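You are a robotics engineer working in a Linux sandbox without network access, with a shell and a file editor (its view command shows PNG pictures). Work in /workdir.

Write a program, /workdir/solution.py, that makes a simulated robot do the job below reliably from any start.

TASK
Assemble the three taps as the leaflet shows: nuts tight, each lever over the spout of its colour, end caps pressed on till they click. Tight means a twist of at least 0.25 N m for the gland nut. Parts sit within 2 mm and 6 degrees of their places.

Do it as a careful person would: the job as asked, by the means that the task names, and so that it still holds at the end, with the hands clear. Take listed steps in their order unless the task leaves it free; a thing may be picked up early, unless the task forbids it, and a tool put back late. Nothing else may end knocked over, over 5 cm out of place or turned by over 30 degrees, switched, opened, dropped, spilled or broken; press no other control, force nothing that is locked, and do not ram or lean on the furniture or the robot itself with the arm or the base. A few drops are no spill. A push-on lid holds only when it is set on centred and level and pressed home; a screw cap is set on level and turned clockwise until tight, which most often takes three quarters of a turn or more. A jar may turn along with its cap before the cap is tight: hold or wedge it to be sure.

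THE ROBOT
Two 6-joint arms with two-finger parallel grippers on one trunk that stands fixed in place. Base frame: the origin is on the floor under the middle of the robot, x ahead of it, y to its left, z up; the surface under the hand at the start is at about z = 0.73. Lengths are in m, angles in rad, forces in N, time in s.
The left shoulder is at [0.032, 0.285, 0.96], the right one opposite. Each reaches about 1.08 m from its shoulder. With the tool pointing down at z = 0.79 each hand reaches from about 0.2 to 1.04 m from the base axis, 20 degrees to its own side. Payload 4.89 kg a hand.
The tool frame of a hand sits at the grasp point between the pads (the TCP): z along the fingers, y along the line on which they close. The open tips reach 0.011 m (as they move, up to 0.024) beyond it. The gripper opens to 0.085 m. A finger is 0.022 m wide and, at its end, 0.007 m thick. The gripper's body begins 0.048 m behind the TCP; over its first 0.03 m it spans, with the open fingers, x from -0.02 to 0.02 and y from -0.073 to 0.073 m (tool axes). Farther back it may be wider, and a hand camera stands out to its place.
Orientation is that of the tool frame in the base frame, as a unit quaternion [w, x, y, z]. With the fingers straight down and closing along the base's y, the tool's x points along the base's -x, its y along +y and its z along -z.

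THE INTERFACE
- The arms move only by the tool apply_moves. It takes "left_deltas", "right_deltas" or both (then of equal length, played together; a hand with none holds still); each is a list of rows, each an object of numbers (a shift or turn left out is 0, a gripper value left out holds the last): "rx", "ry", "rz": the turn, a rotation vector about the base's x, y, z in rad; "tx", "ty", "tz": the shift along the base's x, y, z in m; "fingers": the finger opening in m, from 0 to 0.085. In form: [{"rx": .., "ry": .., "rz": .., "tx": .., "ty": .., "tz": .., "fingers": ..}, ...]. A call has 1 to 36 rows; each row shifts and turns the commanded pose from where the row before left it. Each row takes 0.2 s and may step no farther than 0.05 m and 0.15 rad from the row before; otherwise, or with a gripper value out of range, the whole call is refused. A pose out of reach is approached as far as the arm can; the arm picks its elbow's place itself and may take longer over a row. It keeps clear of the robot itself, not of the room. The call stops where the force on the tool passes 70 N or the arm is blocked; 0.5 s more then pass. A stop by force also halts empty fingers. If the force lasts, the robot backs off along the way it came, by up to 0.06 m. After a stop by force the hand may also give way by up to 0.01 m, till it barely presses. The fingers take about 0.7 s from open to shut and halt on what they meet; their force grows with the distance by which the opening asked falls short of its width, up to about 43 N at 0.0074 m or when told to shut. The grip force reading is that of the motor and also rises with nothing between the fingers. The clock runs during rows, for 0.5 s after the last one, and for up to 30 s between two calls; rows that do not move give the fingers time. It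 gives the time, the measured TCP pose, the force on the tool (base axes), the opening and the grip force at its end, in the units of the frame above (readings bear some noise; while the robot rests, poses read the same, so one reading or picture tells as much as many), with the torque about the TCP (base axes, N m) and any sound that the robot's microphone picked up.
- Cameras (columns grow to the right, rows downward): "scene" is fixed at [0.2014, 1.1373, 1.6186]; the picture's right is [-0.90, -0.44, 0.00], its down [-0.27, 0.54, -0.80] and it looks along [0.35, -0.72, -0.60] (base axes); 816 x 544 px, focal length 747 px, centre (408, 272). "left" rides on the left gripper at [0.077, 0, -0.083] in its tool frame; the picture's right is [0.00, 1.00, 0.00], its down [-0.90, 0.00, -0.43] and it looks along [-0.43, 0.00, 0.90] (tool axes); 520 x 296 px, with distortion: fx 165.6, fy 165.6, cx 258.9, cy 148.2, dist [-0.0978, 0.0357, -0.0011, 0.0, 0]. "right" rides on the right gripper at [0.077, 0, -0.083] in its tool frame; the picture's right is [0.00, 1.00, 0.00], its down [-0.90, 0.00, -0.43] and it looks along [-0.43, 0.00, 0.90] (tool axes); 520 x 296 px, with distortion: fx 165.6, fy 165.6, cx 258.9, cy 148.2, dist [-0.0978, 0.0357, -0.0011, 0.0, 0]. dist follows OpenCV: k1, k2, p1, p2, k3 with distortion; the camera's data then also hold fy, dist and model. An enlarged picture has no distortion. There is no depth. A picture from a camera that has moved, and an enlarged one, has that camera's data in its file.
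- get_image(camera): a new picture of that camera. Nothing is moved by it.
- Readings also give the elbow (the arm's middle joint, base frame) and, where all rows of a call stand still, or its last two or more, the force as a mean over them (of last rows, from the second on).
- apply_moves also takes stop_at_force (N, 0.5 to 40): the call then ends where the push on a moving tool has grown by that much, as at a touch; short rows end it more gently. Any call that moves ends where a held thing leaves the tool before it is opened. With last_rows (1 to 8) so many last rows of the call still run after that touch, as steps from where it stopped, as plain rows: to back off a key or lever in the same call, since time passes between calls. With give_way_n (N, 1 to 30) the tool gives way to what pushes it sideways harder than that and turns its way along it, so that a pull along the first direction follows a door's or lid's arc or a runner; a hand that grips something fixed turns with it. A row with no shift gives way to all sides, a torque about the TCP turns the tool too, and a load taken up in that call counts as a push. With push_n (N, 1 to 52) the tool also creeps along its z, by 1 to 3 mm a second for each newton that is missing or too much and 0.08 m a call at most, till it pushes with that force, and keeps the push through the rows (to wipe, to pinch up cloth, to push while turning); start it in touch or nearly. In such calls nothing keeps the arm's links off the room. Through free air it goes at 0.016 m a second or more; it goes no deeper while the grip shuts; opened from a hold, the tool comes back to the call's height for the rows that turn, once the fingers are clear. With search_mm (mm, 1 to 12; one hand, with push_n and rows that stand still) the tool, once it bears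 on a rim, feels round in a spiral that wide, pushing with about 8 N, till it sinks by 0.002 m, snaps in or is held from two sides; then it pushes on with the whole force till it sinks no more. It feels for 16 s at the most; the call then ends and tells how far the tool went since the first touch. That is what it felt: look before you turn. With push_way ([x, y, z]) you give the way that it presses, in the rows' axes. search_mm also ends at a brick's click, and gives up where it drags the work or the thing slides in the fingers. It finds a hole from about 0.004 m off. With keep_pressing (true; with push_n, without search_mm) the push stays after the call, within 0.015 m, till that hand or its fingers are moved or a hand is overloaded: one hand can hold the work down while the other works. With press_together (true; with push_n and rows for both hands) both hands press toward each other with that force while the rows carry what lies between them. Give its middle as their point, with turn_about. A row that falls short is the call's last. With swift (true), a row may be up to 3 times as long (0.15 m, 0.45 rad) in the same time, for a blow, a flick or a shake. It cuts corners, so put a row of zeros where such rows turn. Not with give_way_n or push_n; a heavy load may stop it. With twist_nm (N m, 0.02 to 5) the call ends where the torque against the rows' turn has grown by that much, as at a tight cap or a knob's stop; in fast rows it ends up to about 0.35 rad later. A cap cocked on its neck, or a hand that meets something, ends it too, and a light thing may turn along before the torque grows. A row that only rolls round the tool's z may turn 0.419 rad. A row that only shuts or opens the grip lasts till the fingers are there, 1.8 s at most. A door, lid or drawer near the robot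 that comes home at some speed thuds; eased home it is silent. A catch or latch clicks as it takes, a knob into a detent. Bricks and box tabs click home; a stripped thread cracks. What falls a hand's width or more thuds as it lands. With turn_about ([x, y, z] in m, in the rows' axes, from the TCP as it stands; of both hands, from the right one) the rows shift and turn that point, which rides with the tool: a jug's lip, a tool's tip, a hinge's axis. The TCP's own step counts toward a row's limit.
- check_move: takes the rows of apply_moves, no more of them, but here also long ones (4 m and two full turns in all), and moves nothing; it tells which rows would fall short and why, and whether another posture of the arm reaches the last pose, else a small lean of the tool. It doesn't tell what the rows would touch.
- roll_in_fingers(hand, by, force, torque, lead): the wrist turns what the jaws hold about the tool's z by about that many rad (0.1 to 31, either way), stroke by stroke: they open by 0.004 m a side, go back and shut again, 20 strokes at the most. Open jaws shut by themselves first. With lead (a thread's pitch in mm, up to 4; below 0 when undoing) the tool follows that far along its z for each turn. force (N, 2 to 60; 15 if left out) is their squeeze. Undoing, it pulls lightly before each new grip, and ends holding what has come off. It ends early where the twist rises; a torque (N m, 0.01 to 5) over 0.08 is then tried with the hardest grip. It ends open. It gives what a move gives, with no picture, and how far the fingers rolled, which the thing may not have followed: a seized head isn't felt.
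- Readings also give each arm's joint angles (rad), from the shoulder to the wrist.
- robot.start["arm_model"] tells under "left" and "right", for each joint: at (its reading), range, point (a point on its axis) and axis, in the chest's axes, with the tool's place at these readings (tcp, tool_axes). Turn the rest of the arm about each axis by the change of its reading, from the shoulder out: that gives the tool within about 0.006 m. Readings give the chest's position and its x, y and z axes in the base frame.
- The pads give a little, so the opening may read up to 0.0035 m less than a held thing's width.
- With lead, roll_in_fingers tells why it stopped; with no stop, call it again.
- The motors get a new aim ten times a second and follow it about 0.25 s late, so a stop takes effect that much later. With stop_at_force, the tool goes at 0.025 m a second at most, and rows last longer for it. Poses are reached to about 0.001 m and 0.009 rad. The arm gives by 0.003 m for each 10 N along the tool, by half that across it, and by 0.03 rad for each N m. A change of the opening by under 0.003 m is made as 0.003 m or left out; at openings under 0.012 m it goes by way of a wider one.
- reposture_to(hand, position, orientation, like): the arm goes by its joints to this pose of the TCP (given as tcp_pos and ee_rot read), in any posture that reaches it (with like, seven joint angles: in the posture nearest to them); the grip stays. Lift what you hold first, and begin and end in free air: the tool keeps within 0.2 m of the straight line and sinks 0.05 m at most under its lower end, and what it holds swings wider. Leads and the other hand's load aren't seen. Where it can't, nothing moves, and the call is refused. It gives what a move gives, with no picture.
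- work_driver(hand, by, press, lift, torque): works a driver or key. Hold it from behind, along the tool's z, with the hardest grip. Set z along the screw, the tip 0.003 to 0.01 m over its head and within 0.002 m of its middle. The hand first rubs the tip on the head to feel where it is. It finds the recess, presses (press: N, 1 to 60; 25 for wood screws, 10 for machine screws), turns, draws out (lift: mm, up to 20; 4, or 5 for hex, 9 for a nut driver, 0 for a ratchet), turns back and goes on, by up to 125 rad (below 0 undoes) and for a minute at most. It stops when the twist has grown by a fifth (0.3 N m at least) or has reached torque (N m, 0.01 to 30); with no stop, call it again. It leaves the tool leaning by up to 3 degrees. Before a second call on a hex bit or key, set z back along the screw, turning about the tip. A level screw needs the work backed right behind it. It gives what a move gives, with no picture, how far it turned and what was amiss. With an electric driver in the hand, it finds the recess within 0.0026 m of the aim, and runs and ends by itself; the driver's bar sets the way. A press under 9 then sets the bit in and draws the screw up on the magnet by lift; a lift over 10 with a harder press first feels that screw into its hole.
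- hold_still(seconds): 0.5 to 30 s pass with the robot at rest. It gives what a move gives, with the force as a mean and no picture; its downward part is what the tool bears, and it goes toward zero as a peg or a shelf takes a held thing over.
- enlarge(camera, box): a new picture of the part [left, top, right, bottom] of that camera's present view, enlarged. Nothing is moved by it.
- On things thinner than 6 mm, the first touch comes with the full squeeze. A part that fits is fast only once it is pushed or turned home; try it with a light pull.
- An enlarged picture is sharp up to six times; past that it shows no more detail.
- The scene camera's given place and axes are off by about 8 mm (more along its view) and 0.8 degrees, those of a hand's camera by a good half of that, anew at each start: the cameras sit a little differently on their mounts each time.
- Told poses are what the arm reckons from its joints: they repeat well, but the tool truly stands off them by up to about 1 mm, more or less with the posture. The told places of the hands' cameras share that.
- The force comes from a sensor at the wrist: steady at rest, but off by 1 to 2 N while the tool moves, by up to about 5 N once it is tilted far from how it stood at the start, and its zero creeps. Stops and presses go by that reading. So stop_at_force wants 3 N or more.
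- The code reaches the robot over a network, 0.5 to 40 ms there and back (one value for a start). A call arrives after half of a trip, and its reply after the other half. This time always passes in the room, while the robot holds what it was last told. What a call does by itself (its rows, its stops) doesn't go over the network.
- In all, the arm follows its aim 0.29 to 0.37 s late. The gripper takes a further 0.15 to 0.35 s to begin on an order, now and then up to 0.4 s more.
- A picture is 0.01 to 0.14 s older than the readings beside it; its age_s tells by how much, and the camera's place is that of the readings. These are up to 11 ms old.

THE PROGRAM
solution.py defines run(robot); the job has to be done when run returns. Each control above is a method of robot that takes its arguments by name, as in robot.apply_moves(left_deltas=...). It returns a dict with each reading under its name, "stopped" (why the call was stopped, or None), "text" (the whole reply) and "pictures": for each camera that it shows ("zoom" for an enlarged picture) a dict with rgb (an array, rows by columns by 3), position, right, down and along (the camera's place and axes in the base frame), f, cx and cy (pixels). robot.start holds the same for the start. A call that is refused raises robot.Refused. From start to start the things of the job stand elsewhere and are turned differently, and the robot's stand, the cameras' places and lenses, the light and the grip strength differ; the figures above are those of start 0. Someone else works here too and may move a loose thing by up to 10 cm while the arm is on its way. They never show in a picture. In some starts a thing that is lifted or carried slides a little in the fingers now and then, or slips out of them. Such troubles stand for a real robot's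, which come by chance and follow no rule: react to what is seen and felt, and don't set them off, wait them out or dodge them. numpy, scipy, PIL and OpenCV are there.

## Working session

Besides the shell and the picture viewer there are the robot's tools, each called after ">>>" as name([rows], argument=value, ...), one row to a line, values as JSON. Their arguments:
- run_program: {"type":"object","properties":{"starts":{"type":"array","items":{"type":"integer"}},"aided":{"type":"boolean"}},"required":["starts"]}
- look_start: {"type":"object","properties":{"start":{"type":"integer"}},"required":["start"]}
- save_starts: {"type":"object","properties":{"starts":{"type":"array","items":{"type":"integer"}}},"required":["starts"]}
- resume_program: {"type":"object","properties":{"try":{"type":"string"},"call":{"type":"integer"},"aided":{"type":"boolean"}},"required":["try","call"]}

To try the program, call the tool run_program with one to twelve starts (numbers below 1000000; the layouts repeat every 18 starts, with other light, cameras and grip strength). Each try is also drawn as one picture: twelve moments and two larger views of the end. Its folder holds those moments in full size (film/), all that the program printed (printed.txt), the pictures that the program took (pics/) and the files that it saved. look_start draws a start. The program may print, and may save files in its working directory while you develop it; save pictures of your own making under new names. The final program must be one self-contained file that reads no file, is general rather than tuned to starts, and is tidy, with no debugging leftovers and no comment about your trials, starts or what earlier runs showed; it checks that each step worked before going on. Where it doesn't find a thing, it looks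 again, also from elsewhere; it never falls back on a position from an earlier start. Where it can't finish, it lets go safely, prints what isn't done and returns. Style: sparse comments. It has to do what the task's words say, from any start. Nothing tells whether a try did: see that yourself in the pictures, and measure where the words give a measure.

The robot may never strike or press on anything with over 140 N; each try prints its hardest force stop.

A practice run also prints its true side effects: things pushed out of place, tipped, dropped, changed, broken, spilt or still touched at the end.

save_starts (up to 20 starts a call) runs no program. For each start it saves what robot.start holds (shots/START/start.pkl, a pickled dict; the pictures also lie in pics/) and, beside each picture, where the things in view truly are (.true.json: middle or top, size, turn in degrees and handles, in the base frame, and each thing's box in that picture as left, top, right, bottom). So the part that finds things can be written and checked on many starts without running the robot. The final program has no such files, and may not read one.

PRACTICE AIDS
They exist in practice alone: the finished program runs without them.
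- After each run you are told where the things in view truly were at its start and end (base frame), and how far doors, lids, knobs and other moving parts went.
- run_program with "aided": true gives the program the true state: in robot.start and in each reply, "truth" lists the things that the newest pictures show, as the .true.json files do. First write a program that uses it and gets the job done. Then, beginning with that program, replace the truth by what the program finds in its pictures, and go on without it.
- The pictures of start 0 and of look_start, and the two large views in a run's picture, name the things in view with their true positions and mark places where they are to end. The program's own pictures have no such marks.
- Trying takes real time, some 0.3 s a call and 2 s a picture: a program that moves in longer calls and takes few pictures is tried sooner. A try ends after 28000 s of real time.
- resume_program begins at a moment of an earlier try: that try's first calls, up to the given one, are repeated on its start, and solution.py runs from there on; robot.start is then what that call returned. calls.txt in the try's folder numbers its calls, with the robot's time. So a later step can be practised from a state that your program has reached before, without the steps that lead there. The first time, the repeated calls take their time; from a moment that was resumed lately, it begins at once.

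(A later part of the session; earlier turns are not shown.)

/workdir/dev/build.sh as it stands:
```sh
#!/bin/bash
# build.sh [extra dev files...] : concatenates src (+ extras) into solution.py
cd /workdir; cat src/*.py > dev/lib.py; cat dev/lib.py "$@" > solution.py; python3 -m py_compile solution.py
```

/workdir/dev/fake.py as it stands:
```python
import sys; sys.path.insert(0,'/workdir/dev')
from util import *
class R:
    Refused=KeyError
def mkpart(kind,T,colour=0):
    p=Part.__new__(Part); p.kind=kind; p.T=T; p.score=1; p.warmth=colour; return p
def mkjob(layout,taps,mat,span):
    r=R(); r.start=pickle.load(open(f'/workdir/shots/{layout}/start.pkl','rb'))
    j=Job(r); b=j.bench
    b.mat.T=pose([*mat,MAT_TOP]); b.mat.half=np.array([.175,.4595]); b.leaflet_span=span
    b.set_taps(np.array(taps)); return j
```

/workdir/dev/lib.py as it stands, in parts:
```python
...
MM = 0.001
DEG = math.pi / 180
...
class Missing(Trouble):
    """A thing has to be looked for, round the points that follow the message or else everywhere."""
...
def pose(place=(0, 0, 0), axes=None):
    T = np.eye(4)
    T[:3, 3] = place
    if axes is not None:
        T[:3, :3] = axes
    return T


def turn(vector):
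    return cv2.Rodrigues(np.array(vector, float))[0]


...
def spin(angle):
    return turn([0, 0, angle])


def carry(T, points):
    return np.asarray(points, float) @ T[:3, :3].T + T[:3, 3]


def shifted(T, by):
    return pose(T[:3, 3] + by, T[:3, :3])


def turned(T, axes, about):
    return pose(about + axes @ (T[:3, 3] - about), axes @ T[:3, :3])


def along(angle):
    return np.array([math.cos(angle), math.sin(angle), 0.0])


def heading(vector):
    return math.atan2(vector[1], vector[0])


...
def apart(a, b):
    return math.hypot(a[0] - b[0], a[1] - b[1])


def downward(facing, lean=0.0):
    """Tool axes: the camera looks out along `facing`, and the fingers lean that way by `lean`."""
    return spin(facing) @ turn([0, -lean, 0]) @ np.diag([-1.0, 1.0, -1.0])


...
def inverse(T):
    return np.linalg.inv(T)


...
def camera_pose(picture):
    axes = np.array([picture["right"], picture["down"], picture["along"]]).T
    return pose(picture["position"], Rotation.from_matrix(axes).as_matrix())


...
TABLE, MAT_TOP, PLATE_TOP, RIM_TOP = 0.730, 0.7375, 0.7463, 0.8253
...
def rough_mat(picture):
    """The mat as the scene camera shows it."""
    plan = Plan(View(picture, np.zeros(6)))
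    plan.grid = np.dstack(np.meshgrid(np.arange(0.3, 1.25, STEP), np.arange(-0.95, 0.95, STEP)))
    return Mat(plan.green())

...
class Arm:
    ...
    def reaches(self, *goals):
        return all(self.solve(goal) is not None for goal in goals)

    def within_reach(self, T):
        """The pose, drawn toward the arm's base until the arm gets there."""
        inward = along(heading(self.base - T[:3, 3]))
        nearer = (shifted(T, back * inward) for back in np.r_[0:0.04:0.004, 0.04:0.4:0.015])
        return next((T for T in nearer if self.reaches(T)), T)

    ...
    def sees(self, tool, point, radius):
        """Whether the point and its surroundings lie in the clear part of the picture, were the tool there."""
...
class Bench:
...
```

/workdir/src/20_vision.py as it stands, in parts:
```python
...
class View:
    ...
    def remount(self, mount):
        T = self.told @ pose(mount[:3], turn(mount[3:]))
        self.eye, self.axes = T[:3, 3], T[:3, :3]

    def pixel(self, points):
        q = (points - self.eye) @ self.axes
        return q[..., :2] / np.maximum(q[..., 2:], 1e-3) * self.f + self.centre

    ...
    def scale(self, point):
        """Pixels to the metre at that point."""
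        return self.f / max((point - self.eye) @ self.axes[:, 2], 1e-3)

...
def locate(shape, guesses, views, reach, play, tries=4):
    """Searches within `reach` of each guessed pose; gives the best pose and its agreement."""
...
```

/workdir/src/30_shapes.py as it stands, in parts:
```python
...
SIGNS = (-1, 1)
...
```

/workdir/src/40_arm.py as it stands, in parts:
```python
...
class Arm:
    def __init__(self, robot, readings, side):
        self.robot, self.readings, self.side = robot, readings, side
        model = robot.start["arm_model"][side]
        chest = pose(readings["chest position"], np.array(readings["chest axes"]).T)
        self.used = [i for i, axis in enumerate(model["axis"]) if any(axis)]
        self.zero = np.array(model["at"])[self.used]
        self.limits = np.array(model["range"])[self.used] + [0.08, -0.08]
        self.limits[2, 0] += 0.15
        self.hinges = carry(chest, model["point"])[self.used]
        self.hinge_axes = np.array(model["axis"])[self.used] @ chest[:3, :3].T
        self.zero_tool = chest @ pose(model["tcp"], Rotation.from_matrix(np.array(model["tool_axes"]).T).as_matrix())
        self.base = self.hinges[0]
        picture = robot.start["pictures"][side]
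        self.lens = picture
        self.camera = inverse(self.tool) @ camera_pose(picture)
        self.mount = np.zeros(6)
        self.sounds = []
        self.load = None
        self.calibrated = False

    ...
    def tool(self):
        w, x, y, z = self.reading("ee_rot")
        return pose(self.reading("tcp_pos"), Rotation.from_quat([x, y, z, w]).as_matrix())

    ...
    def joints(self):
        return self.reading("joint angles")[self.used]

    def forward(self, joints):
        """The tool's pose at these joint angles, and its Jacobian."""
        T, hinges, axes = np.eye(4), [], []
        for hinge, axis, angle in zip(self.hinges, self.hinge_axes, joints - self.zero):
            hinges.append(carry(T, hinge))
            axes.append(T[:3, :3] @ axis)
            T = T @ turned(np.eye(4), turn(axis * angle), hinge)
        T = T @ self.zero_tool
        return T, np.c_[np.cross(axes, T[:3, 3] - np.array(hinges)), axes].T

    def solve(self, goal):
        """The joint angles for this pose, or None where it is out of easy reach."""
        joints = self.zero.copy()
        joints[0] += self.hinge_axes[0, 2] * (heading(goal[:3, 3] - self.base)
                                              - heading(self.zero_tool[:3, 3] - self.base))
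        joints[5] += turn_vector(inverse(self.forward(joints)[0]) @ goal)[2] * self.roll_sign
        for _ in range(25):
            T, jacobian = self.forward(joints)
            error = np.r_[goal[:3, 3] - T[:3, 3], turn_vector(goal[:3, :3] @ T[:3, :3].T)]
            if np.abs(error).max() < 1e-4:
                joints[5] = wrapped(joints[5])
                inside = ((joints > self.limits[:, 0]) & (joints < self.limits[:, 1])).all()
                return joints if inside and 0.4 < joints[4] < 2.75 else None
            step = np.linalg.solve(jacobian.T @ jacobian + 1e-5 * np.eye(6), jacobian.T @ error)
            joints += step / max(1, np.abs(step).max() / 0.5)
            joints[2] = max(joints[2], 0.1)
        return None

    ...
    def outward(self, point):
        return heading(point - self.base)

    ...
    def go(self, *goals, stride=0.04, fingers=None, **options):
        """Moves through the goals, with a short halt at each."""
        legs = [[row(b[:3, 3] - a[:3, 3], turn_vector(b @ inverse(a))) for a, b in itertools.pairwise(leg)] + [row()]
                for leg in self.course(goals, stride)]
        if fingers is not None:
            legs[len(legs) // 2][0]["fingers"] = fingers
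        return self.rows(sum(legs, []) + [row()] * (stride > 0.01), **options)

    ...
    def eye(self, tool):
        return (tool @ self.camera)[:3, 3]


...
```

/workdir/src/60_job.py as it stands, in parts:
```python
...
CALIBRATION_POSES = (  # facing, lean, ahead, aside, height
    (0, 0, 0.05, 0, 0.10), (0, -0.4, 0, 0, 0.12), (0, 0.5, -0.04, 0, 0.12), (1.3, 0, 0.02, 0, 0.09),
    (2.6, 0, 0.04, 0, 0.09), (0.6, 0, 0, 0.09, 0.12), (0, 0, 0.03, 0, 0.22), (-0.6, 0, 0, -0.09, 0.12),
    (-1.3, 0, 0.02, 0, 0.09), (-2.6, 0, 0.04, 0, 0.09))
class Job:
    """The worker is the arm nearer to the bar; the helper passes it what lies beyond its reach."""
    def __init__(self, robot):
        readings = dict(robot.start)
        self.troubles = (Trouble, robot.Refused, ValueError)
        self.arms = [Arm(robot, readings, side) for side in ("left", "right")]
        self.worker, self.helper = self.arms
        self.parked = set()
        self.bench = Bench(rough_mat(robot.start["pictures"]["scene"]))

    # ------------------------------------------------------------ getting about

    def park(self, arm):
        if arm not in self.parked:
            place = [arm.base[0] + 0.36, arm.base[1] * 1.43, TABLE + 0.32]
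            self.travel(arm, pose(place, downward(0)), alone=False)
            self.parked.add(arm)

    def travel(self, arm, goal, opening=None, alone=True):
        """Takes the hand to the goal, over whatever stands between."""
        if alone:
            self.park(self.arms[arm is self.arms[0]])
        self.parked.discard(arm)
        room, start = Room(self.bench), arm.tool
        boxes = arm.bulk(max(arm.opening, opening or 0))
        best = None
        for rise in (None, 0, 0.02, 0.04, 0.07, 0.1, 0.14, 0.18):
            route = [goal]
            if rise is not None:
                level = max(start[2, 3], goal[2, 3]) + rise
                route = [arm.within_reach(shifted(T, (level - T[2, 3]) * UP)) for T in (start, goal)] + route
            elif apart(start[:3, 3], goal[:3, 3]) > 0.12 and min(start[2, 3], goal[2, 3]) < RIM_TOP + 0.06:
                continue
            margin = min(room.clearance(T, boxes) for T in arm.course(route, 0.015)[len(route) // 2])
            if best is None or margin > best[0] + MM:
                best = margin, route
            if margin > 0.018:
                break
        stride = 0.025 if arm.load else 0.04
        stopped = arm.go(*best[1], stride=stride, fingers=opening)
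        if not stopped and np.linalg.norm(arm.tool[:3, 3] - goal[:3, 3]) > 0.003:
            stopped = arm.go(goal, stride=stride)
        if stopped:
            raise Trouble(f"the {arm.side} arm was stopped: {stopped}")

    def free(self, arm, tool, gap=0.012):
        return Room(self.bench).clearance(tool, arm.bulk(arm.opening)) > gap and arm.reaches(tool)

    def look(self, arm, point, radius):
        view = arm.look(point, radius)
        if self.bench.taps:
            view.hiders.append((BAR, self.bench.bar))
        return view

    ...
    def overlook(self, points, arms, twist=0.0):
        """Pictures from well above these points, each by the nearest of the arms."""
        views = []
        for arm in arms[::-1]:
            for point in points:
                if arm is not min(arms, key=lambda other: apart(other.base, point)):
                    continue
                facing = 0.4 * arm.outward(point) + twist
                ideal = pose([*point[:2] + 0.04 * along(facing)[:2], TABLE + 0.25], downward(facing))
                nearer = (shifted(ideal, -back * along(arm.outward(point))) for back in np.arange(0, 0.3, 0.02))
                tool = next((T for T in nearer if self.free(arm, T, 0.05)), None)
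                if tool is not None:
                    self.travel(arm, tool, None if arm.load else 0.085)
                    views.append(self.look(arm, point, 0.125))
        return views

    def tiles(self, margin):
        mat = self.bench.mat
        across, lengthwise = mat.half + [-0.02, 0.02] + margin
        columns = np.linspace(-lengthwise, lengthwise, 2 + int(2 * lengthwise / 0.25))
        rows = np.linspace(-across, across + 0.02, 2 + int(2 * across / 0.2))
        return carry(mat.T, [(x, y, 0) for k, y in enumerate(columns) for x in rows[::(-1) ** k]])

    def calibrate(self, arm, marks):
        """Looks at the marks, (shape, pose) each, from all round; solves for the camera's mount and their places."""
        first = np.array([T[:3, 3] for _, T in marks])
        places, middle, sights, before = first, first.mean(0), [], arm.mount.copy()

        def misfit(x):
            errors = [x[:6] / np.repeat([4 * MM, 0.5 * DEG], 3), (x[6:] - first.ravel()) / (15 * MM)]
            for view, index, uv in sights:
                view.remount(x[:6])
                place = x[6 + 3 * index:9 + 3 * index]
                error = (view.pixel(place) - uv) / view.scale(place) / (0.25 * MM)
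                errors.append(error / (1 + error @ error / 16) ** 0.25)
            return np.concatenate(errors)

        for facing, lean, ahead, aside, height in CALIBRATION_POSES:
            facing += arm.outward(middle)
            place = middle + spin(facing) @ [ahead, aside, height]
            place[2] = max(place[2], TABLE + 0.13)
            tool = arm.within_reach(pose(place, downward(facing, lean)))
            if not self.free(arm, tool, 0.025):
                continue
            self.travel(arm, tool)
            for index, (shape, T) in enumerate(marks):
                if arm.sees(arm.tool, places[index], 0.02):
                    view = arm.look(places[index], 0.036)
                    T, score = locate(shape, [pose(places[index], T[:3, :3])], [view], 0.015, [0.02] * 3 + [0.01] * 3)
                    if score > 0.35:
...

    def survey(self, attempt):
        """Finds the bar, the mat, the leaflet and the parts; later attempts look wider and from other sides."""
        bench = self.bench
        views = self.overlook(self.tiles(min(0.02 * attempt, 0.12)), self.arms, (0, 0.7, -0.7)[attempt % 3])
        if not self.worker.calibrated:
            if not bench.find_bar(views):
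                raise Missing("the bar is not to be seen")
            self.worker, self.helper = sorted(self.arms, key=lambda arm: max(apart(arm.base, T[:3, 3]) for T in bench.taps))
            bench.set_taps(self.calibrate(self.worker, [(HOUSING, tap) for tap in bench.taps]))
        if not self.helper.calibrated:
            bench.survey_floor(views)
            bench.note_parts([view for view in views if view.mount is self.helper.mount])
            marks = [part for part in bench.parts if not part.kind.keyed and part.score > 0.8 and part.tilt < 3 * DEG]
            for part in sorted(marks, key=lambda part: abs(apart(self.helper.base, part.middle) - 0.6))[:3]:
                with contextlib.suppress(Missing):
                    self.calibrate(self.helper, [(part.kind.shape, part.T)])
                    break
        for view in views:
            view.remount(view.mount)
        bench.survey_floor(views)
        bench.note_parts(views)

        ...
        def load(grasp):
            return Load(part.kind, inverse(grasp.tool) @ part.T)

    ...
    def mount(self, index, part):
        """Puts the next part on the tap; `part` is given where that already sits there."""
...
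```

View /tmp/m.png

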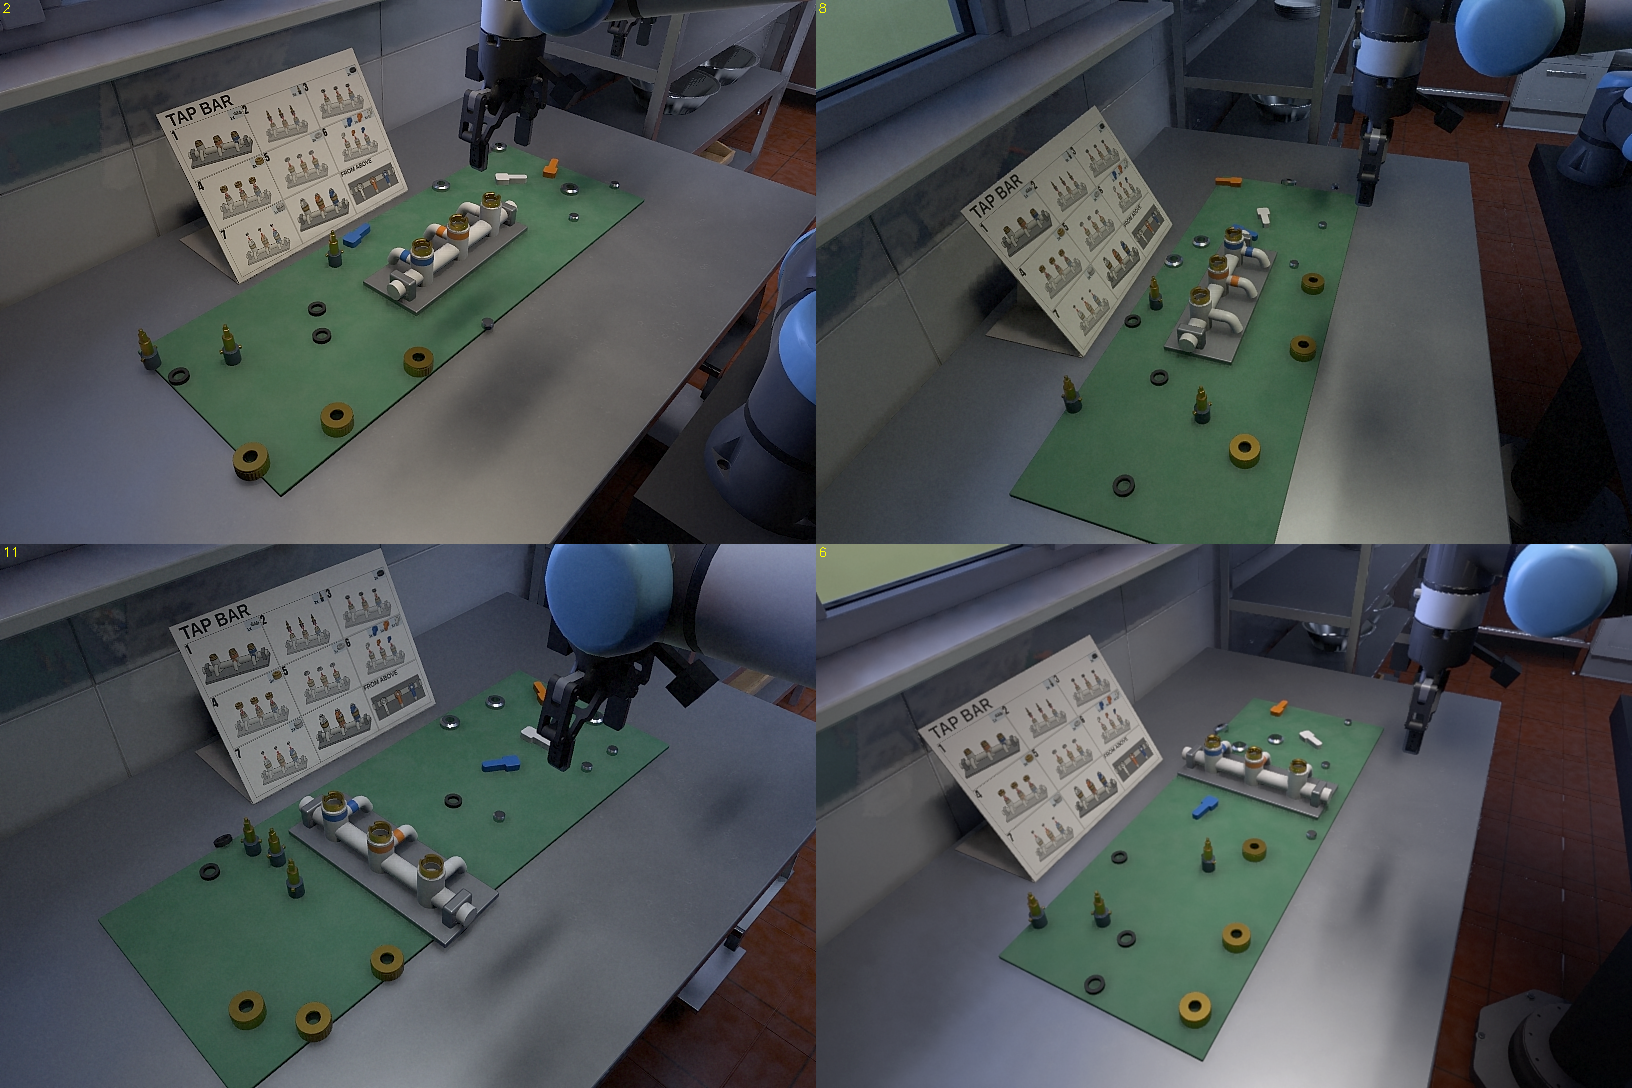

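```bash
cd /workdir && cp -r src /tmp/src_before && python3 - <<'E'
import re
p='src/40_arm.py'; s=open(p).read()
s=s.replace('''    def __init__(self, robot, readings, side):
        self.robot, self.readings, self.side = robot, readings, side
''','''    def __init__(self, robot, readings, side, mat):
        self.robot, self.readings, self.side = robot, readings, side
''')
s=s.replace('''        self.base = self.hinges[0]
''','''        self.base = self.hinges[0]
        # Furniture may stand beside the bench, so the wrist keeps to a lane a little wider than the mat.
        ends = mat.T[1, 3] + (mat.half[1] + 0.235) * np.array(SIGNS)
        self.lane = np.sort(np.r_[ends, self.forward(self.joints)[2][1]])[[0, 2]]
''')
s=s.replace('''"""The tool's pose at these joint angles, and its Jacobian."""''','''"""The tool's pose at these joint angles, its Jacobian and the wrist's place."""''')
s=s.replace('''np.array(hinges)), axes].T
''','''np.array(hinges)), axes].T, hinges[3]
''')
s=s.replace('''            T, jacobian = self.forward(joints)
''','''            T, jacobian, wrist = self.forward(joints)
''')
s=s.replace('''                return joints if inside and 0.4 < joints[4] < 2.75 else None
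''','''                return joints if inside and 0.4 < joints[4] < 2.75 and self.lane[0] <= wrist[1] <= self.lane[1] else None
''')
open(p,'w').write(s)
p='src/60_job.py'; s=open(p).read()
s=s.replace('''        self.arms = [Arm(robot, readings, side) for side in ("left", "right")]
        self.worker, self.helper = self.arms
        self.parked = set()
        self.bench = Bench(rough_mat(robot.start["pictures"]["scene"]))
''','''        self.bench = Bench(rough_mat(robot.start["pictures"]["scene"]))
        self.arms = [Arm(robot, readings, side, self.bench.mat) for side in ("left", "right")]
        self.worker, self.helper = self.arms
        self.parked = set()
''')
open(p,'w').write(s)
E
dev/build.sh dev/trace.py; cat > /tmp/ln.py <<'E'
import sys; sys.path.insert(0,'/workdir/dev')
from fake import *
for l in range(18):
    r=R(); r.start=pickle.load(open(f'/workdir/shots/{l}/start.pkl','rb'))
    j=Job(r)
    out=[]
    for a in j.arms:
        out.append((a.side,a.lane,a.forward(a.joints)[2],a.tool[:3,3]))
    print(l,*out)
j=Job(r)
def hinges(a,joints):
    T=np.eye(4); H=[]
    for hinge, axis, angle in zip(a.hinges, a.hinge_axes, joints - a.zero):
        H.append(carry(T, hinge)); T = T @ turned(np.eye(4), turn(axis * angle), hinge)
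    return np.array(H)
for a in j.arms:
    a.lane=[-9,9]
    s=np.sign(a.base[1])
    for x,y,f in ((0.38,0.6,0),(0.38,0.25,0),(0.38,0.25,s*1.57),(0.8,0.2,0),(0.6,0.1,0)):
        q=a.solve(pose([x,s*y,TABLE+0.34],downward(f)))
        print(a.side,x,s*y,f,q, None if q is None else hinges(a,q).tolist().__repr__()[:0], None if q is None else np.round(hinges(a,q),2).tolist())
E
python3 /tmp/ln.py
```

```text
0 ('left', array([-0.59,  0.83]), array([0.46, 0.33, 1.3 ]), array([0.53, 0.19, 1.06])) ('right', array([-0.59,  0.83]), array([ 0.43, -0.36,  1.34]), array([ 0.52, -0.22,  1.1 ]))
1 ('left', array([-0.52,  0.85]), array([0.55, 0.39, 1.34]), array([0.64, 0.26, 1.1 ])) ('right', array([-0.52,  0.85]), array([ 0.45, -0.43,  1.33]), array([ 0.56, -0.31,  1.09]))
2 ('left', array([-0.38,  1.03]), array([0.36, 0.49, 1.28]), array([0.49, 0.39, 1.04])) ('right', array([-0.38,  1.03]), array([ 0.51, -0.22,  1.29]), array([ 0.56, -0.07,  1.04]))
3 ('left', array([-0.5 ,  0.93]), array([0.46, 0.44, 1.26]), array([0.57, 0.32, 1.01])) ('right', array([-0.5 ,  0.93]), array([ 0.47, -0.31,  1.34]), array([ 0.54, -0.16,  1.1 ]))
4 ('left', array([-0.44,  0.94]), array([0.56, 0.41, 1.31]), array([0.66, 0.29, 1.07])) ('right', array([-0.44,  0.94]), array([ 0.5 , -0.38,  1.27]), array([ 0.59, -0.24,  1.02]))
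5 ('left', array([-0.58,  0.82]), array([0.42, 0.37, 1.29]), array([0.51, 0.23, 1.04])) ('right', array([-0.58,  0.82]), array([ 0.44, -0.43,  1.28]), array([ 0.55, -0.3 ,  1.03]))
6 ('left', array([-0.54,  0.89]), array([0.46, 0.38, 1.27]), array([0.55, 0.24, 1.03])) ('right', array([-0.54,  0.89]), array([ 0.51, -0.35,  1.26]), array([ 0.59, -0.2 ,  1.02]))
7 ('left', array([-0.52,  0.87]), array([0.55, 0.36, 1.32]), array([0.63, 0.22, 1.07])) ('right', array([-0.52,  0.87]), array([ 0.5 , -0.4 ,  1.27]), array([ 0.6 , -0.27,  1.02]))
8 ('left', array([-0.49,  0.9 ]), array([0.47, 0.38, 1.29]), array([0.56, 0.25, 1.05])) ('right', array([-0.49,  0.9 ]), array([ 0.54, -0.35,  1.33]), array([ 0.62, -0.21,  1.08]))
9 ('left', array([-0.47,  0.93]), array([0.54, 0.5 , 1.34]), array([0.66, 0.39, 1.1 ])) ('right', array([-0.47,  0.93]), array([ 0.47, -0.32,  1.28]), array([ 0.53, -0.17,  1.04]))
10 ('left', array([-0.46,  0.92]), array([0.51, 0.41, 1.33]), array([0.61, 0.28, 1.09])) ('right', array([-0.46,  0.92]), array([ 0.47, -0.31,  1.28]), array([ 0.54, -0.17,  1.04]))
11 ('left', array([-0.5 ,  0.89]), array([0.49, 0.37, 1.33]), array([0.57, 0.24, 1.08])) ('right', array([-0.5 ,  0.89]), array([ 0.46, -0.33,  1.3 ]), array([ 0.53, -0.19,  1.06]))
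12 ('left', array([-0.56,  0.85]), array([0.47, 0.4 , 1.27]), array([0.57, 0.27, 1.03])) ('right', array([-0.56,  0.85]), array([ 0.49, -0.46,  1.27]), array([ 0.61, -0.34,  1.03]))
13 ('left', array([-0.39,  0.97]), array([0.57, 0.47, 1.27]), array([0.69, 0.35, 1.03])) ('right', array([-0.39,  0.97]), array([ 0.47, -0.36,  1.25]), array([ 0.56, -0.22,  1.01]))
14 ('left', array([-0.48,  0.89]), array([0.42, 0.38, 1.32]), array([0.51, 0.24, 1.08])) ('right', array([-0.48,  0.89]), array([ 0.56, -0.38,  1.33]), array([ 0.65, -0.25,  1.09]))
15 ('left', array([-0.39,  1.  ]), array([0.53, 0.4 , 1.29]), array([0.63, 0.27, 1.04])) ('right', array([-0.39,  1.  ]), array([ 0.55, -0.38,  1.32]), array([ 0.64, -0.25,  1.08]))
16 ('left', array([-0.54,  0.89]), array([0.55, 0.37, 1.3 ]), array([0.64, 0.24, 1.06])) ('right', array([-0.54,  0.89]), array([ 0.54, -0.37,  1.28]), array([ 0.63, -0.23,  1.04]))
17 ('left', array([-0.53,  0.88]), array([0.48, 0.37, 1.3 ]), array([0.57, 0.23, 1.06])) ('right', array([-0.53,  0.88]), array([ 0.43, -0.36,  1.24]), array([ 0.51, -0.22,  1.  ]))
left 0.38 0.6 0 [-0.89 -0.35  2.04  1.69  1.57 -0.89]  [[0.06, 0.42, 0.96], [0.17, 0.33, 0.96], [-0.03, 0.3, 1.36], [0.22, 0.6, 1.31], [0.32, 0.52, 1.31], [0.38, 0.6, 1.21]]
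left 0.38 0.25 0 [ 0.11 -0.37  2.05  1.68  1.57  0.11]  [[0.06, 0.42, 0.96], [0.04, 0.28, 0.96], [-0.09, 0.43, 1.36], [0.29, 0.39, 1.31], [0.28, 0.26, 1.31], [0.38, 0.25, 1.21]]
left 0.38 0.25 1.57 [ 0.11 -0.37  2.05  1.68  1.57  1.68]  [[0.06, 0.42, 0.96], [0.04, 0.28, 0.96], [-0.09, 0.43, 1.36], [0.29, 0.39, 1.31], [0.28, 0.26, 1.31], [0.38, 0.25, 1.21]]
left 0.8 0.2 0 [0.11 0.69 0.83 1.51 1.57 0.11]  [[0.06, 0.42, 0.96], [0.04, 0.28, 0.96], [0.33, 0.38, 1.29], [0.72, 0.34, 1.31], [0.7, 0.21, 1.31], [0.8, 0.2, 1.21]]
left 0.6 0.1 0 [0.32 0.3  1.41 1.71 1.57 0.32]  [[0.06, 0.42, 0.96], [0.02, 0.29, 0.96], [0.18, 0.37, 1.37], [0.54, 0.25, 1.31], [0.5, 0.13, 1.31], [0.6, 0.1, 1.21]]
right 0.38 -0.6 0 [-0.89 -0.35  2.04  1.69  1.57 -0.89]  [[0.06, -0.42, 0.96], [0.17, -0.33, 0.96], [-0.03, -0.3, 1.36], [0.22, -0.6, 1.31], [0.32, -0.52, 1.31], [0.38, -0.6, 1.21]]
right 0.38 -0.25 0 [ 0.11 -0.37  2.05  1.68  1.57  0.11]  [[0.06, -0.42, 0.96], [0.04, -0.28, 0.96], [-0.09, -0.43, 1.36], [0.29, -0.39, 1.31], [0.28, -0.26, 1.31], [0.38, -0.25, 1.21]]
right 0.38 -0.25 -1.57 [ 0.11 -0.37  2.05  1.68  1.57  1.68]  [[0.06, -0.42, 0.96], [0.04, -0.28, 0.96], [-0.09, -0.43, 1.36], [0.29, -0.39, 1.31], [0.28, -0.26, 1.31], [0.38, -0.25, 1.21]]
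right 0.8 -0.2 0 [0.11 0.69 0.83 1.51 1.57 0.11]  [[0.06, -0.42, 0.96], [0.04, -0.28, 0.96], [0.33, -0.38, 1.29], [0.72, -0.34, 1.31], [0.7, -0.21, 1.31], [0.8, -0.2, 1.21]]
right 0.6 -0.1 0 [0.32 0.3  1.41 1.71 1.57 0.32]  [[0.06, -0.42, 0.96], [0.02, -0.29, 0.96], [0.18, -0.37, 1.37], [0.54, -0.25, 1.31], [0.51, -0.13, 1.31], [0.6, -0.1, 1.21]]
```

```bash
cd /workdir && cat > /tmp/ln2.py <<'E'
import sys; sys.path.insert(0,'/workdir/dev')
from fake import *
def chain(a,tool):
    q=a.solve(tool)
    if q is None: return None
    T=np.eye(4); H=[]
    for hinge, axis, angle in zip(a.hinges, a.hinge_axes, q - a.zero):
        H.append(carry(T, hinge)); T = T @ turned(np.eye(4), turn(axis * angle), hinge)
    H+= [carry(tool,[0,0,-.06]),carry(tool,[0.06,0,-.09])]
    return np.vstack([np.linspace(p,q_,8) for p,q_ in zip(H[2:],H[3:])]),q,H
for l in (2,13,15):
    r=R(); r.start=pickle.load(open(f'/workdir/shots/{l}/start.pkl','rb'))
    j=Job(r); L,Rr=j.arms; m=j.bench.mat
    for px,pz in ((0.32,0.34),(0.27,0.34),(0.27,0.42),(0.24,0.42)):
        park=next((T for y in np.arange(0.6,0.0,-0.02) if Rr.reaches(T:=pose([Rr.base[0]+px,-y,TABLE+pz],downward(-math.pi/2)))),None)
        if park is None: print(l,px,pz,'none'); continue
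        c,q,H=chain(Rr,park)
        worst=9
        for x,y in ((-1,-1),(-.5,-1),(0,-1),(-1,-.7)):
            for z in (0.03,0.1,0.25):
                for f in (-1.5,-.7,0,.7):
                    p=carry(m.T,[x*m.half[0],y*m.half[1],z]); cl=chain(L,pose(p,downward(f)))
                    if cl: worst=min(worst,np.linalg.norm(c[:,None]-cl[0],axis=2).min())
        print(l,px,pz,park[:3,3],q,'elbow',H[2],'wrist',H[3],'worst %.3f'%worst)
print(Rr.limits)
E
python3 /tmp/ln2.py
```

```text
2 0.32 0.34 [ 0.38 -0.24  1.07] [ 0.14 -0.35  2.04  1.69  1.57  1.71] elbow [-0.09 -0.43  1.36] wrist [ 0.3  -0.38  1.31] worst 0.086
2 0.27 0.34 [ 0.33 -0.24  1.07] [ 0.16 -0.48  2.11  1.63  1.57  1.73] elbow [-0.13 -0.44  1.34] wrist [ 0.25 -0.38  1.31] worst 0.121
2 0.27 0.42 [ 0.33 -0.24  1.15] [ 0.16 -0.47  1.91  1.43  1.57  1.73] elbow [-0.13 -0.44  1.34] wrist [ 0.25 -0.38  1.39] worst 0.123
2 0.24 0.42 [ 0.3  -0.24  1.15] [ 0.18 -0.54  1.94  1.4   1.57  1.75] elbow [-0.16 -0.45  1.32] wrist [ 0.22 -0.38  1.39] worst 0.142
13 0.32 0.34 [ 0.38 -0.24  1.07] [ 0.14 -0.35  2.04  1.69  1.57  1.71] elbow [-0.09 -0.43  1.36] wrist [ 0.3  -0.38  1.31] worst 0.118
13 0.27 0.34 [ 0.33 -0.24  1.07] [ 0.16 -0.48  2.11  1.64  1.57  1.73] elbow [-0.13 -0.44  1.34] wrist [ 0.25 -0.38  1.31] worst 0.157
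13 0.27 0.42 [ 0.33 -0.24  1.15] [ 0.16 -0.47  1.91  1.43  1.57  1.73] elbow [-0.13 -0.44  1.34] wrist [ 0.25 -0.38  1.39] worst 0.146
13 0.24 0.42 [ 0.3  -0.24  1.15] [ 0.18 -0.54  1.94  1.4   1.57  1.75] elbow [-0.16 -0.45  1.32] wrist [ 0.22 -0.38  1.39] worst 0.171
15 0.32 0.34 [ 0.38 -0.24  1.07] [ 0.14 -0.35  2.04  1.69  1.57  1.71] elbow [-0.09 -0.43  1.36] wrist [ 0.3  -0.38  1.31] worst 0.124
15 0.27 0.34 [ 0.33 -0.24  1.07] [ 0.16 -0.48  2.11  1.63  1.57  1.73] elbow [-0.13 -0.44  1.34] wrist [ 0.25 -0.38  1.31] worst 0.165
15 0.27 0.42 [ 0.33 -0.24  1.15] [ 0.16 -0.47  1.9   1.43  1.57  1.73] elbow [-0.13 -0.44  1.34] wrist [ 0.25 -0.38  1.39] worst 0.153
15 0.24 0.42 [ 0.3  -0.24  1.15] [ 0.18 -0.54  1.94  1.4   1.57  1.75] elbow [-0.16 -0.45  1.32] wrist [ 0.22 -0.38  1.39] worst 0.179
[[-2.89  2.89]
 [-1.58  1.87]
 [ 0.26  2.78]
 [-1.07  4.68]
 [-2.89  2.89]
 [-2.97  2.97]]
```

```bash
cd /workdir && python3 - <<'E'
p='src/40_arm.py'; s=open(p).read()
s=s.replace('''        picture = robot.start["pictures"][side]
        self.lens = picture
        self.camera = inverse(self.tool) @ camera_pose(picture)
''','''        self.rest = pose([self.base[0] + 0.26, self.base[1] * 1.35, TABLE + 0.34], downward(0))
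        inward = (shifted(self.rest, [0, -share * self.base[1], 0]) for share in np.arange(0, 1.3, 0.05))
        self.gate = next(filter(self.reaches, inward), self.tool)
        self.parked = False
        self.lens = robot.start["pictures"][side]
        self.camera = inverse(self.tool) @ camera_pose(self.lens)
''')
open(p,'w').write(s)
p='src/60_job.py'; s=open(p).read()
s=s.replace('''        self.parked = set()
''','')
s=s.replace('''        if arm not in self.parked:
            place = [arm.base[0] + 0.36, arm.base[1] * 1.43, TABLE + 0.32]
            self.travel(arm, pose(place, downward(0)), alone=False)
            self.parked.add(arm)
''','''        """Draws the hand back along its lane, and then aside, close to the robot."""
        if not arm.parked:
            self.travel(arm, arm.gate, alone=False)
            arm.go(arm.rest)
            arm.parked = True
''')
s=s.replace('''        self.parked.discard(arm)
''','''        if arm.parked:
            arm.go(arm.gate)
            arm.parked = False
''')
s=s.replace('''                nearer = (shifted(ideal, -back * along(arm.outward(point))) for back in np.arange(0, 0.3, 0.02))
''','''                inward = along(heading(self.bench.mat.T[:3, 3] - point))
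                nearer = (shifted(ideal, aside * inward - back * along(arm.outward(point)))
                          for back in np.arange(0, 0.3, 0.02) for aside in (0, 0.05, 0.1))
''')
open(p,'w').write(s)
E
dev/build.sh dev/trace.py; cat > /tmp/ln3.py <<'E'
import sys; sys.path.insert(0,'/workdir/dev')
from fake import *
for l in range(18):
    r=R(); r.start=pickle.load(open(f'/workdir/shots/{l}/start.pkl','rb'))
    j=Job(r); out=[]
    for tw in (0,0.7,-0.7):
      o=''
      for point in j.tiles(0.0 if tw==0 else 0.12):
        arm=min(j.arms,key=lambda a:apart(a.base,point))
        facing=0.4*arm.outward(point)+tw
        ideal=pose([*point[:2] + 0.04 * along(facing)[:2], TABLE + 0.25], downward(facing))
        inward = along(heading(j.bench.mat.T[:3, 3] - point))
        b=next(((back,aside) for back in np.arange(0, 0.3, 0.02) for aside in (0, 0.05, 0.1) if j.free(arm,shifted(ideal, aside * inward - back * along(arm.outward(point))),0.05)),None)
        o+=' '+('X' if b is None else '.' if b==(0,0) else '%s%d/%d'%(arm.side[0],b[0]*100,b[1]*100))
      out.append(o)
    print(l,[a.gate[1,3].round(2) for a in j.arms],out[0],'|',out[1])
E
python3 /tmp/ln3.py
```

```text
0 [0.57, -0.57]  . . r4/5 r8/5 . . . . l2/10 l0/10 . . . . l2/10 |  . . . r12/10 r14/10 . . . . . r6/10 r18/10 l10/10 . . . . . . l10/10 l16/10 l0/10 . .
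1 [0.57, -0.5]  . . r6/10 r12/10 . . . . l2/10 l4/10 . . . . l6/10 |  . . . r16/5 r18/10 r4/0 . . . . l0/10 l16/10 l12/10 l0/5 . . . . l0/5 l14/10 l18/10 l2/10 . .
2 [0.57, -0.23]  . . . l0/5 . . . . . . . . . . l0/5 |  r0/5 r0/5 r0/5 r8/10 r12/5 . . . . . . l2/10 l2/10 . . . . . . l6/10 l12/10 l0/5 . .
3 [0.57, -0.46]  . . r2/0 r8/5 . . . . l0/5 l0/5 . . . . l2/10 |  . . . r10/5 r14/5 . . . . . . l8/10 l4/10 . . . . . . l8/10 l16/10 l0/10 . .
4 [0.57, -0.31]  . . r0/10 l0/10 . . . . . . . . . . l0/5 |  . r0/5 . r8/10 r14/5 . . . . . . l4/10 l2/10 . . . . . . l6/10 l12/10 l0/5 . .
5 [0.57, -0.57]  . . r8/5 r12/10 . . . . l6/10 l6/10 . . . . l8/10 |  . . r0/10 r18/10 r18/10 r4/0 . . . . r10/10 r22/10 l14/10 l0/10 . . . . l0/5 l14/10 l20/10 l2/10 . .
6 [0.57, -0.52]  . . r14/10 r20/5 r6/0 . . l0/5 l10/10 l10/10 . . . l0/10 l14/10 |  . . r8/0 r24/10 r26/10 r12/0 . . . . l6/10 l22/10 l20/10 l4/10 . . . . l6/10 l22/10 l28/10 l10/10 . .
7 [0.57, -0.5]  . . r6/5 r12/5 . . . . l2/10 l4/10 . . . . l8/10 |  . . . r14/10 r18/5 r2/0 . . . . l0/10 l16/10 l12/10 l0/5 . . . . l0/5 l14/10 l20/10 l6/10 . .
8 [0.57, -0.44]  . . r2/0 r8/10 . . . . l0/5 l0/5 . . . . l2/10 |  . . . r10/5 r14/5 . . . . . l0/5 l10/10 l6/10 . . . . . . l8/10 l16/10 l0/10 . .
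9 [0.57, -0.4]  . . . r6/5 . . . . . . . . . . l0/5 |  . . . r8/10 r10/10 . . . . . . l4/10 l2/10 . . . . . . l6/10 l10/10 l0/5 . .
10 [0.57, -0.36]  . . r4/5 r12/5 . . . . l0/10 l0/10 . . . . l4/10 |  . . r0/5 r12/5 r16/10 r2/0 . . . . l0/5 l10/10 l8/10 . . . . . . l10/10 l18/10 l2/10 . .
11 [0.57, -0.46]  . . r12/5 r18/5 r4/0 . . . l6/10 l6/10 . . . . l10/10 |  . . r4/0 r20/10 r24/5 r8/0 . . . . l2/10 l18/10 l16/10 l0/10 . . . . l2/10 l18/10 l24/10 l8/10 . .
12 [0.57, -0.57]  . . . r2/5 . . . . l0/5 . . . . . . |  . . . r8/10 r6/10 . . . . . . l6/10 l2/10 . . . . . . l6/10 l8/10 . . .
13 [0.57, -0.25]  . . r0/5 l0/10 . . . . . . . . . . l0/5 |  r0/5 r0/5 r0/5 r8/10 r14/5 . . . . . . l2/10 l2/10 . . . . . . l6/10 l12/10 l0/5 . .
14 [0.57, -0.42]  . . r4/5 r10/10 . . . . l0/10 l0/5 . . . . l2/10 |  . . . r12/10 r16/10 r2/0 . . . . l0/5 l10/10 l6/10 . . . . . . l8/10 l14/10 l0/10 . .
15 [0.57, -0.25]  . . r4/0 l0/10 . . . . . . . . . . l0/10 |  r0/5 r0/5 r0/5 r10/5 r16/5 . . . . . . l4/10 l2/10 . . . . . . l6/10 l16/10 l0/10 . .
16 [0.57, -0.52]  . . r12/5 r16/10 r2/0 . . . l6/10 l8/10 . . . . l10/10 |  . . r4/0 r20/10 r22/10 r8/0 . . . . l2/10 l20/10 l16/10 l0/10 . . . . l2/10 l18/10 l24/10 l8/10 . .
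17 [0.57, -0.5]  . . r2/10 r10/5 . . . . l0/10 l2/10 . . . . l8/10 |  . . . r10/10 r14/10 . . . . . l0/10 l14/10 l10/10 . . . . . l0/5 l14/10 l20/10 l4/10 . .
```

```bash
cd /workdir && python3 - <<'E'
p='src/60_job.py'; s=open(p).read()
s=s.replace('''                inward = along(heading(self.bench.mat.T[:3, 3] - point))
                nearer = (shifted(ideal, aside * inward - back * along(arm.outward(point)))
                          for back in np.arange(0, 0.3, 0.02) for aside in (0, 0.05, 0.1))
                tool = next((T for T in nearer if self.free(arm, T, 0.05)), None)
''','''                shifts = [[0, aside, 0] - back * along(arm.outward(point))
                          for back in np.arange(0, 0.3, 0.02) for aside in (0, 0.05, -0.05, 0.1, -0.1)]
                nearby = (shifted(ideal, shift) for shift in sorted(shifts, key=np.linalg.norm))
                tool = next((T for T in nearby if self.free(arm, T, 0.05)), None)
''')
open(p,'w').write(s)
E
dev/build.sh dev/trace.py; python3 - <<'E'
s=open('/tmp/ln3.py').read()
s=s.replace('''        b=next(((back,aside) for back in np.arange(0, 0.3, 0.02) for aside in (0, 0.05, 0.1) if j.free(arm,shifted(ideal, aside * inward - back * along(arm.outward(point))),0.05)),None)
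''','''        c=sorted([(np.linalg.norm([0, aside, 0] - back * along(arm.outward(point))),back,aside) for back in np.arange(0, 0.3, 0.02) for aside in (0, 0.05, -0.05, 0.1, -0.1)])
        b=next(((back,aside) for _,back,aside in c if j.free(arm,shifted(ideal,[0, aside, 0] - back * along(arm.outward(point))),0.05)),None)
''')
open('/tmp/ln3.py','w').write(s)
E
time python3 /tmp/ln3.py | cut -d'|' -f1; cat dev/old_calibrate.py | head -5; grep -h "calibrated\|SURVEY" runs/018_*/trace.txt | cut -c1-120
```

```text
0 [0.57, -0.57]  . . r6/0 r10/0 . . . . l10/0 l6/0 . . . . l8/0 
1 [0.57, -0.5]  . . r8/0 r14/0 . . . . l12/0 l8/0 . . . . l10/0 
2 [0.57, -0.23]  . . . l2/0 . . . . . . . . . . l4/0 
3 [0.57, -0.46]  . . r2/0 r10/0 . . . . l4/0 l2/0 . . . . l8/0 
4 [0.57, -0.31]  . . r2/0 l8/0 . . . . . . . . . . l4/0 
5 [0.57, -0.57]  . . r10/0 r14/0 . . . . l14/0 l10/0 . . . . l12/0 
6 [0.57, -0.52]  . . r16/0 r22/0 r6/0 . . l2/0 l20/-5 l16/0 . . . l4/0 l20/5 
7 [0.57, -0.5]  . . r8/0 r14/0 . . . . l12/0 l10/0 . . . . l14/5 
8 [0.57, -0.44]  . . r2/0 r10/0 . . . . l6/0 l4/0 . . . . l8/0 
9 [0.57, -0.4]  . . . r8/0 . . . . . . . . . . l2/0 
10 [0.57, -0.36]  . . r6/0 r14/0 . . . . l6/0 l6/0 . . . . l10/0 
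11 [0.57, -0.46]  . . r12/-5 r20/0 r4/0 . . . l16/-5 l12/0 . . . . l16/0 
12 [0.57, -0.57]  . . . r4/0 . . . . l2/0 . . . . . . 
13 [0.57, -0.25]  . . r2/0 l6/0 . . . . . . . . . . l4/0 
14 [0.57, -0.42]  . . r6/0 r12/0 . . . . l6/0 l4/0 . . . . l8/0 
15 [0.57, -0.25]  . . r4/0 l8/0 . . . . . . . . . . l8/0 
16 [0.57, -0.52]  . . r12/-5 r18/0 r2/0 . . . l14/5 l12/0 . . . . l16/0 
17 [0.57, -0.5]  . . r4/0 r12/0 . . . . l10/0 l8/0 . . . . l12/0 

# ---------------------------------------------------------------- the cameras' mounts

def within_reach(arm, T):
    """The pose, drawn toward the arm's base until the arm gets there."""
     0 SURVEY 0
    72 SURVEY FAILED Traceback (most recent call last):
    72 SURVEY 1
   147 SURVEY FAILED Traceback (most recent call last):
   147 SURVEY 2
   230 calibrated left [ -0.1  -0.6 -10.4  -0.2   3.1   1.3] [826.  236.  826.2 824.2 140.9 826.2 822.4  45.7 826.2]
   296 calibrated right [ 5.5  5.2 -3.4 -0.7 -2.  -1.9] [ 672.5 -232.5  738.3]
     0 SURVEY 0
    11 SURVEY FAILED Traceback (most recent call last):
    11 SURVEY 1
    20 SURVEY FAILED Traceback (most recent call last):
    20 SURVEY 2
    28 SURVEY FAILED Traceback (most recent call last):
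    28 SURVEY 3
    38 SURVEY FAILED Traceback (most recent call last):
     0 SURVEY 0
    73 calibrated left [ 2.7 -2.2  1.5 -4.9  0.  -6.2] [740.4 284.9 825.8 740.5 190.  825.6 740.6  94.9 825.5]
   135 calibrated right [ 0.   4.2  2.8  1.2  0.5 -7.3] [ 609.8 -229.   737.9]
     0 SURVEY 0
    75 SURVEY FAILED Traceback (most recent call last):
    75 SURVEY 1
   162 SURVEY FAILED Traceback (most recent call last):
   162 SURVEY 2
   249 calibrated left [ -2.3   2.7 -11.2  -5.8   0.3  -3.3] [738.8 340.1 825.6 741.2 245.  825.6 743.6 150.  825.7]
   314 calibrated right [-2.7 -0.2 -2.8 -4.7 -3.6  0.8] [603.7 -54.2 739.3]
     0 SURVEY 0
    72 calibrated left [ 0.4  2.9 -3.2 -2.9  3.8 -2.2] [840.3 234.1 825.8 841.  139.2 824.  840.9  44.5 826. ]
   133 calibrated right [ 2.2  0.7  0.4 -2.4 -3.1  0.1] [ 727.5 -296.1  739.5]
     0 SURVEY 0
    73 calibrated left [ 1.1 -1.1  3.7 -2.  -3.7 -6. ] [835.7 271.5 826.2 833.  176.5 826.3 830.3  81.6 826.3]
   132 calibrated right [-2.  -2.8 -7.9 -0.3  5.3 -2.6] [ 706.3 -272.8  738.9]
     0 SURVEY 0
    71 calibrated left [-0.6 -0.7  0.  -0.   3.2 -5.1] [794.7 282.4 826.6 792.4 187.5 826.7 790.1  92.6 826.9]
   129 calibrated right [ 1.6  2.5  6.8  3.8 -3.8  2.5] [ 637.2 -300.3  731.4]
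  1918 SURVEY 3
  2455 SURVEY 7
     0 SURVEY 0
    68 calibrated left [ 3.3  0.9  4.2 -4.8  0.6  6.8] [724.8 297.1 825.1 819.6 303.8 825.  914.2 310.4 825.1]
   128 calibrated right [-0.6 -1.8 -7.9 -5.7  1.7 -4.9] [ 741.  -175.9  739.2]
real	1m17.121s
user	1m15.849s
sys	0m1.628s
```

```bash
cd /workdir && python3 - <<'E'
p='src/60_job.py'; s=open(p).read()
a=s.index('    def calibrate(self, arm, marks):'); b=s.index('    def survey(self, attempt):')
s=s[:a]+'''    def calibrate(self, arm, marks):
        """Looks at the marks, (shape, pose) each, from all round; gives their places and corrects the camera's mount."""
        survey = MountFit(marks, arm.mount)
        middle = survey.places.mean(0)
        for facing, lean, ahead, aside, height in CALIBRATION_POSES:
            facing += arm.outward(middle)
            place = middle + spin(facing) @ [ahead, aside, height]
            place[2] = max(place[2], TABLE + 0.13)
            tool = arm.within_reach(pose(place, downward(facing, lean)))
            if self.free(arm, tool, 0.025):
                self.travel(arm, tool)
                survey.add([(index, arm.look(place, 0.04)) for index, place in enumerate(survey.places)
                            if arm.sees(arm.tool, place, 0.02)])
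        if not survey.holds():
            raise Missing(f"the {arm.side} camera could not be checked")
        arm.mount[:], arm.calibrated = survey.mount, True
        return survey.places

'''+s[b:]
s=s.replace('survey = MountFit','fit = MountFit').replace('survey.places','fit.places').replace('survey.add','fit.add').replace('survey.holds','fit.holds').replace('survey.mount','fit.mount')
open(p,'w').write(s)
p='src/20_vision.py'; s=open(p).read()
s+='''

class MountFit:
    """Solves for the error of a camera's mount, and for the places of the marks that it sees from many sides."""

    def __init__(self, marks, mount):
        self.marks, self.mount, self.views, self.sights = marks, mount.copy(), [], []
        self.places = self.guessed = np.array([T[:3, 3] for _, T in marks])

    def misfit(self, x):
        errors = [x[:6] / np.r_[0.003, 0.003, 0.006, [0.5 * DEG] * 3], (x[6:] - self.guessed.ravel()) / 0.015]
        for index, view, uv in self.sights:
            view.remount(x[:6])
            place = x[6:].reshape(-1, 3)[index]
            error = (view.pixel(place) - uv) / view.scale(place) / (0.25 * MM)
            errors.append(error / (1 + error @ error / 16) ** 0.25)
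        return np.concatenate(errors)

    def add(self, views):
        for index, view in views:
            view.remount(self.mount)
            (shape, T), ray = self.marks[index], self.places[index] - view.eye
            guesses = [pose(view.eye + ray * (1 + further / np.linalg.norm(ray)), T[:3, :3])
                       for further in np.linspace(-0.018, 0.018, 7)]
            T, score = locate(shape, guesses, [view], 0.015, [0.02] * 3 + [0.01] * 3, 3)
            if score > 0.35:
                self.sights.append((index, view, view.pixel(T[:3, 3])))
        self.views += views
        x = least_squares(self.misfit, np.r_[self.mount, self.places.ravel()], x_scale=MM).x
        self.mount, self.places = x[:6], x[6:].reshape(-1, 3)

    def holds(self):
        """Goes through all the views once more; tells whether they agree."""
        views, self.views, self.sights = self.views, [], []
        self.add(views)
        errors = np.abs(self.misfit(np.r_[self.mount, self.places.ravel()])[6 + self.places.size:])
        return len(self.sights) >= 4 * len(self.marks) and np.percentile(errors, 80) < 2
'''
open(p,'w').write(s)
E
dev/build.sh dev/trace.py; head -60 runs/018_start127/calls.txt | cut -c1-110; ls runs/018_start127/pics | grep -c zoom.png
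```

```text
1 3.5 s apply_moves
2 5.2 s apply_moves
3 5.2 s enlarge
4 7.2 s apply_moves
5 7.2 s enlarge
6 8.9 s apply_moves
7 9.0 s enlarge
8 11.3 s apply_moves
9 11.3 s enlarge
10 12.7 s apply_moves
11 12.8 s enlarge
12 14.8 s apply_moves
13 14.8 s enlarge
14 18.9 s apply_moves
15 22.8 s apply_moves
16 22.8 s enlarge
17 24.8 s apply_moves
18 24.9 s enlarge
19 26.4 s apply_moves
20 26.4 s enlarge
21 28.8 s apply_moves
22 28.8 s enlarge
23 30.4 s apply_moves
24 30.4 s enlarge
25 32.5 s apply_moves
26 32.5 s enlarge
27 35.0 s apply_moves
28 35.0 s enlarge
29 37.0 s apply_moves
30 37.0 s enlarge
31 38.5 s apply_moves
32 38.6 s enlarge
33 44.9 s apply_moves
34 45.0 s enlarge
35 45.0 s enlarge
36 45.1 s enlarge
37 47.0 s apply_moves
38 47.0 s enlarge
39 49.5 s apply_moves
40 49.6 s enlarge
41 49.6 s enlarge
42 49.7 s enlarge
43 52.9 s apply_moves
44 52.9 s enlarge
45 53.0 s enlarge
46 53.1 s enlarge
47 56.5 s apply_moves
48 56.5 s enlarge
49 56.6 s enlarge
50 56.6 s enlarge
51 60.9 s apply_moves
52 60.9 s enlarge
53 61.0 s enlarge
54 61.1 s enlarge
55 63.4 s apply_moves
56 63.4 s enlarge
57 63.5 s enlarge
58 63.6 s enlarge
59 65.8 s apply_moves
60 65.8 s enlarge
275
```

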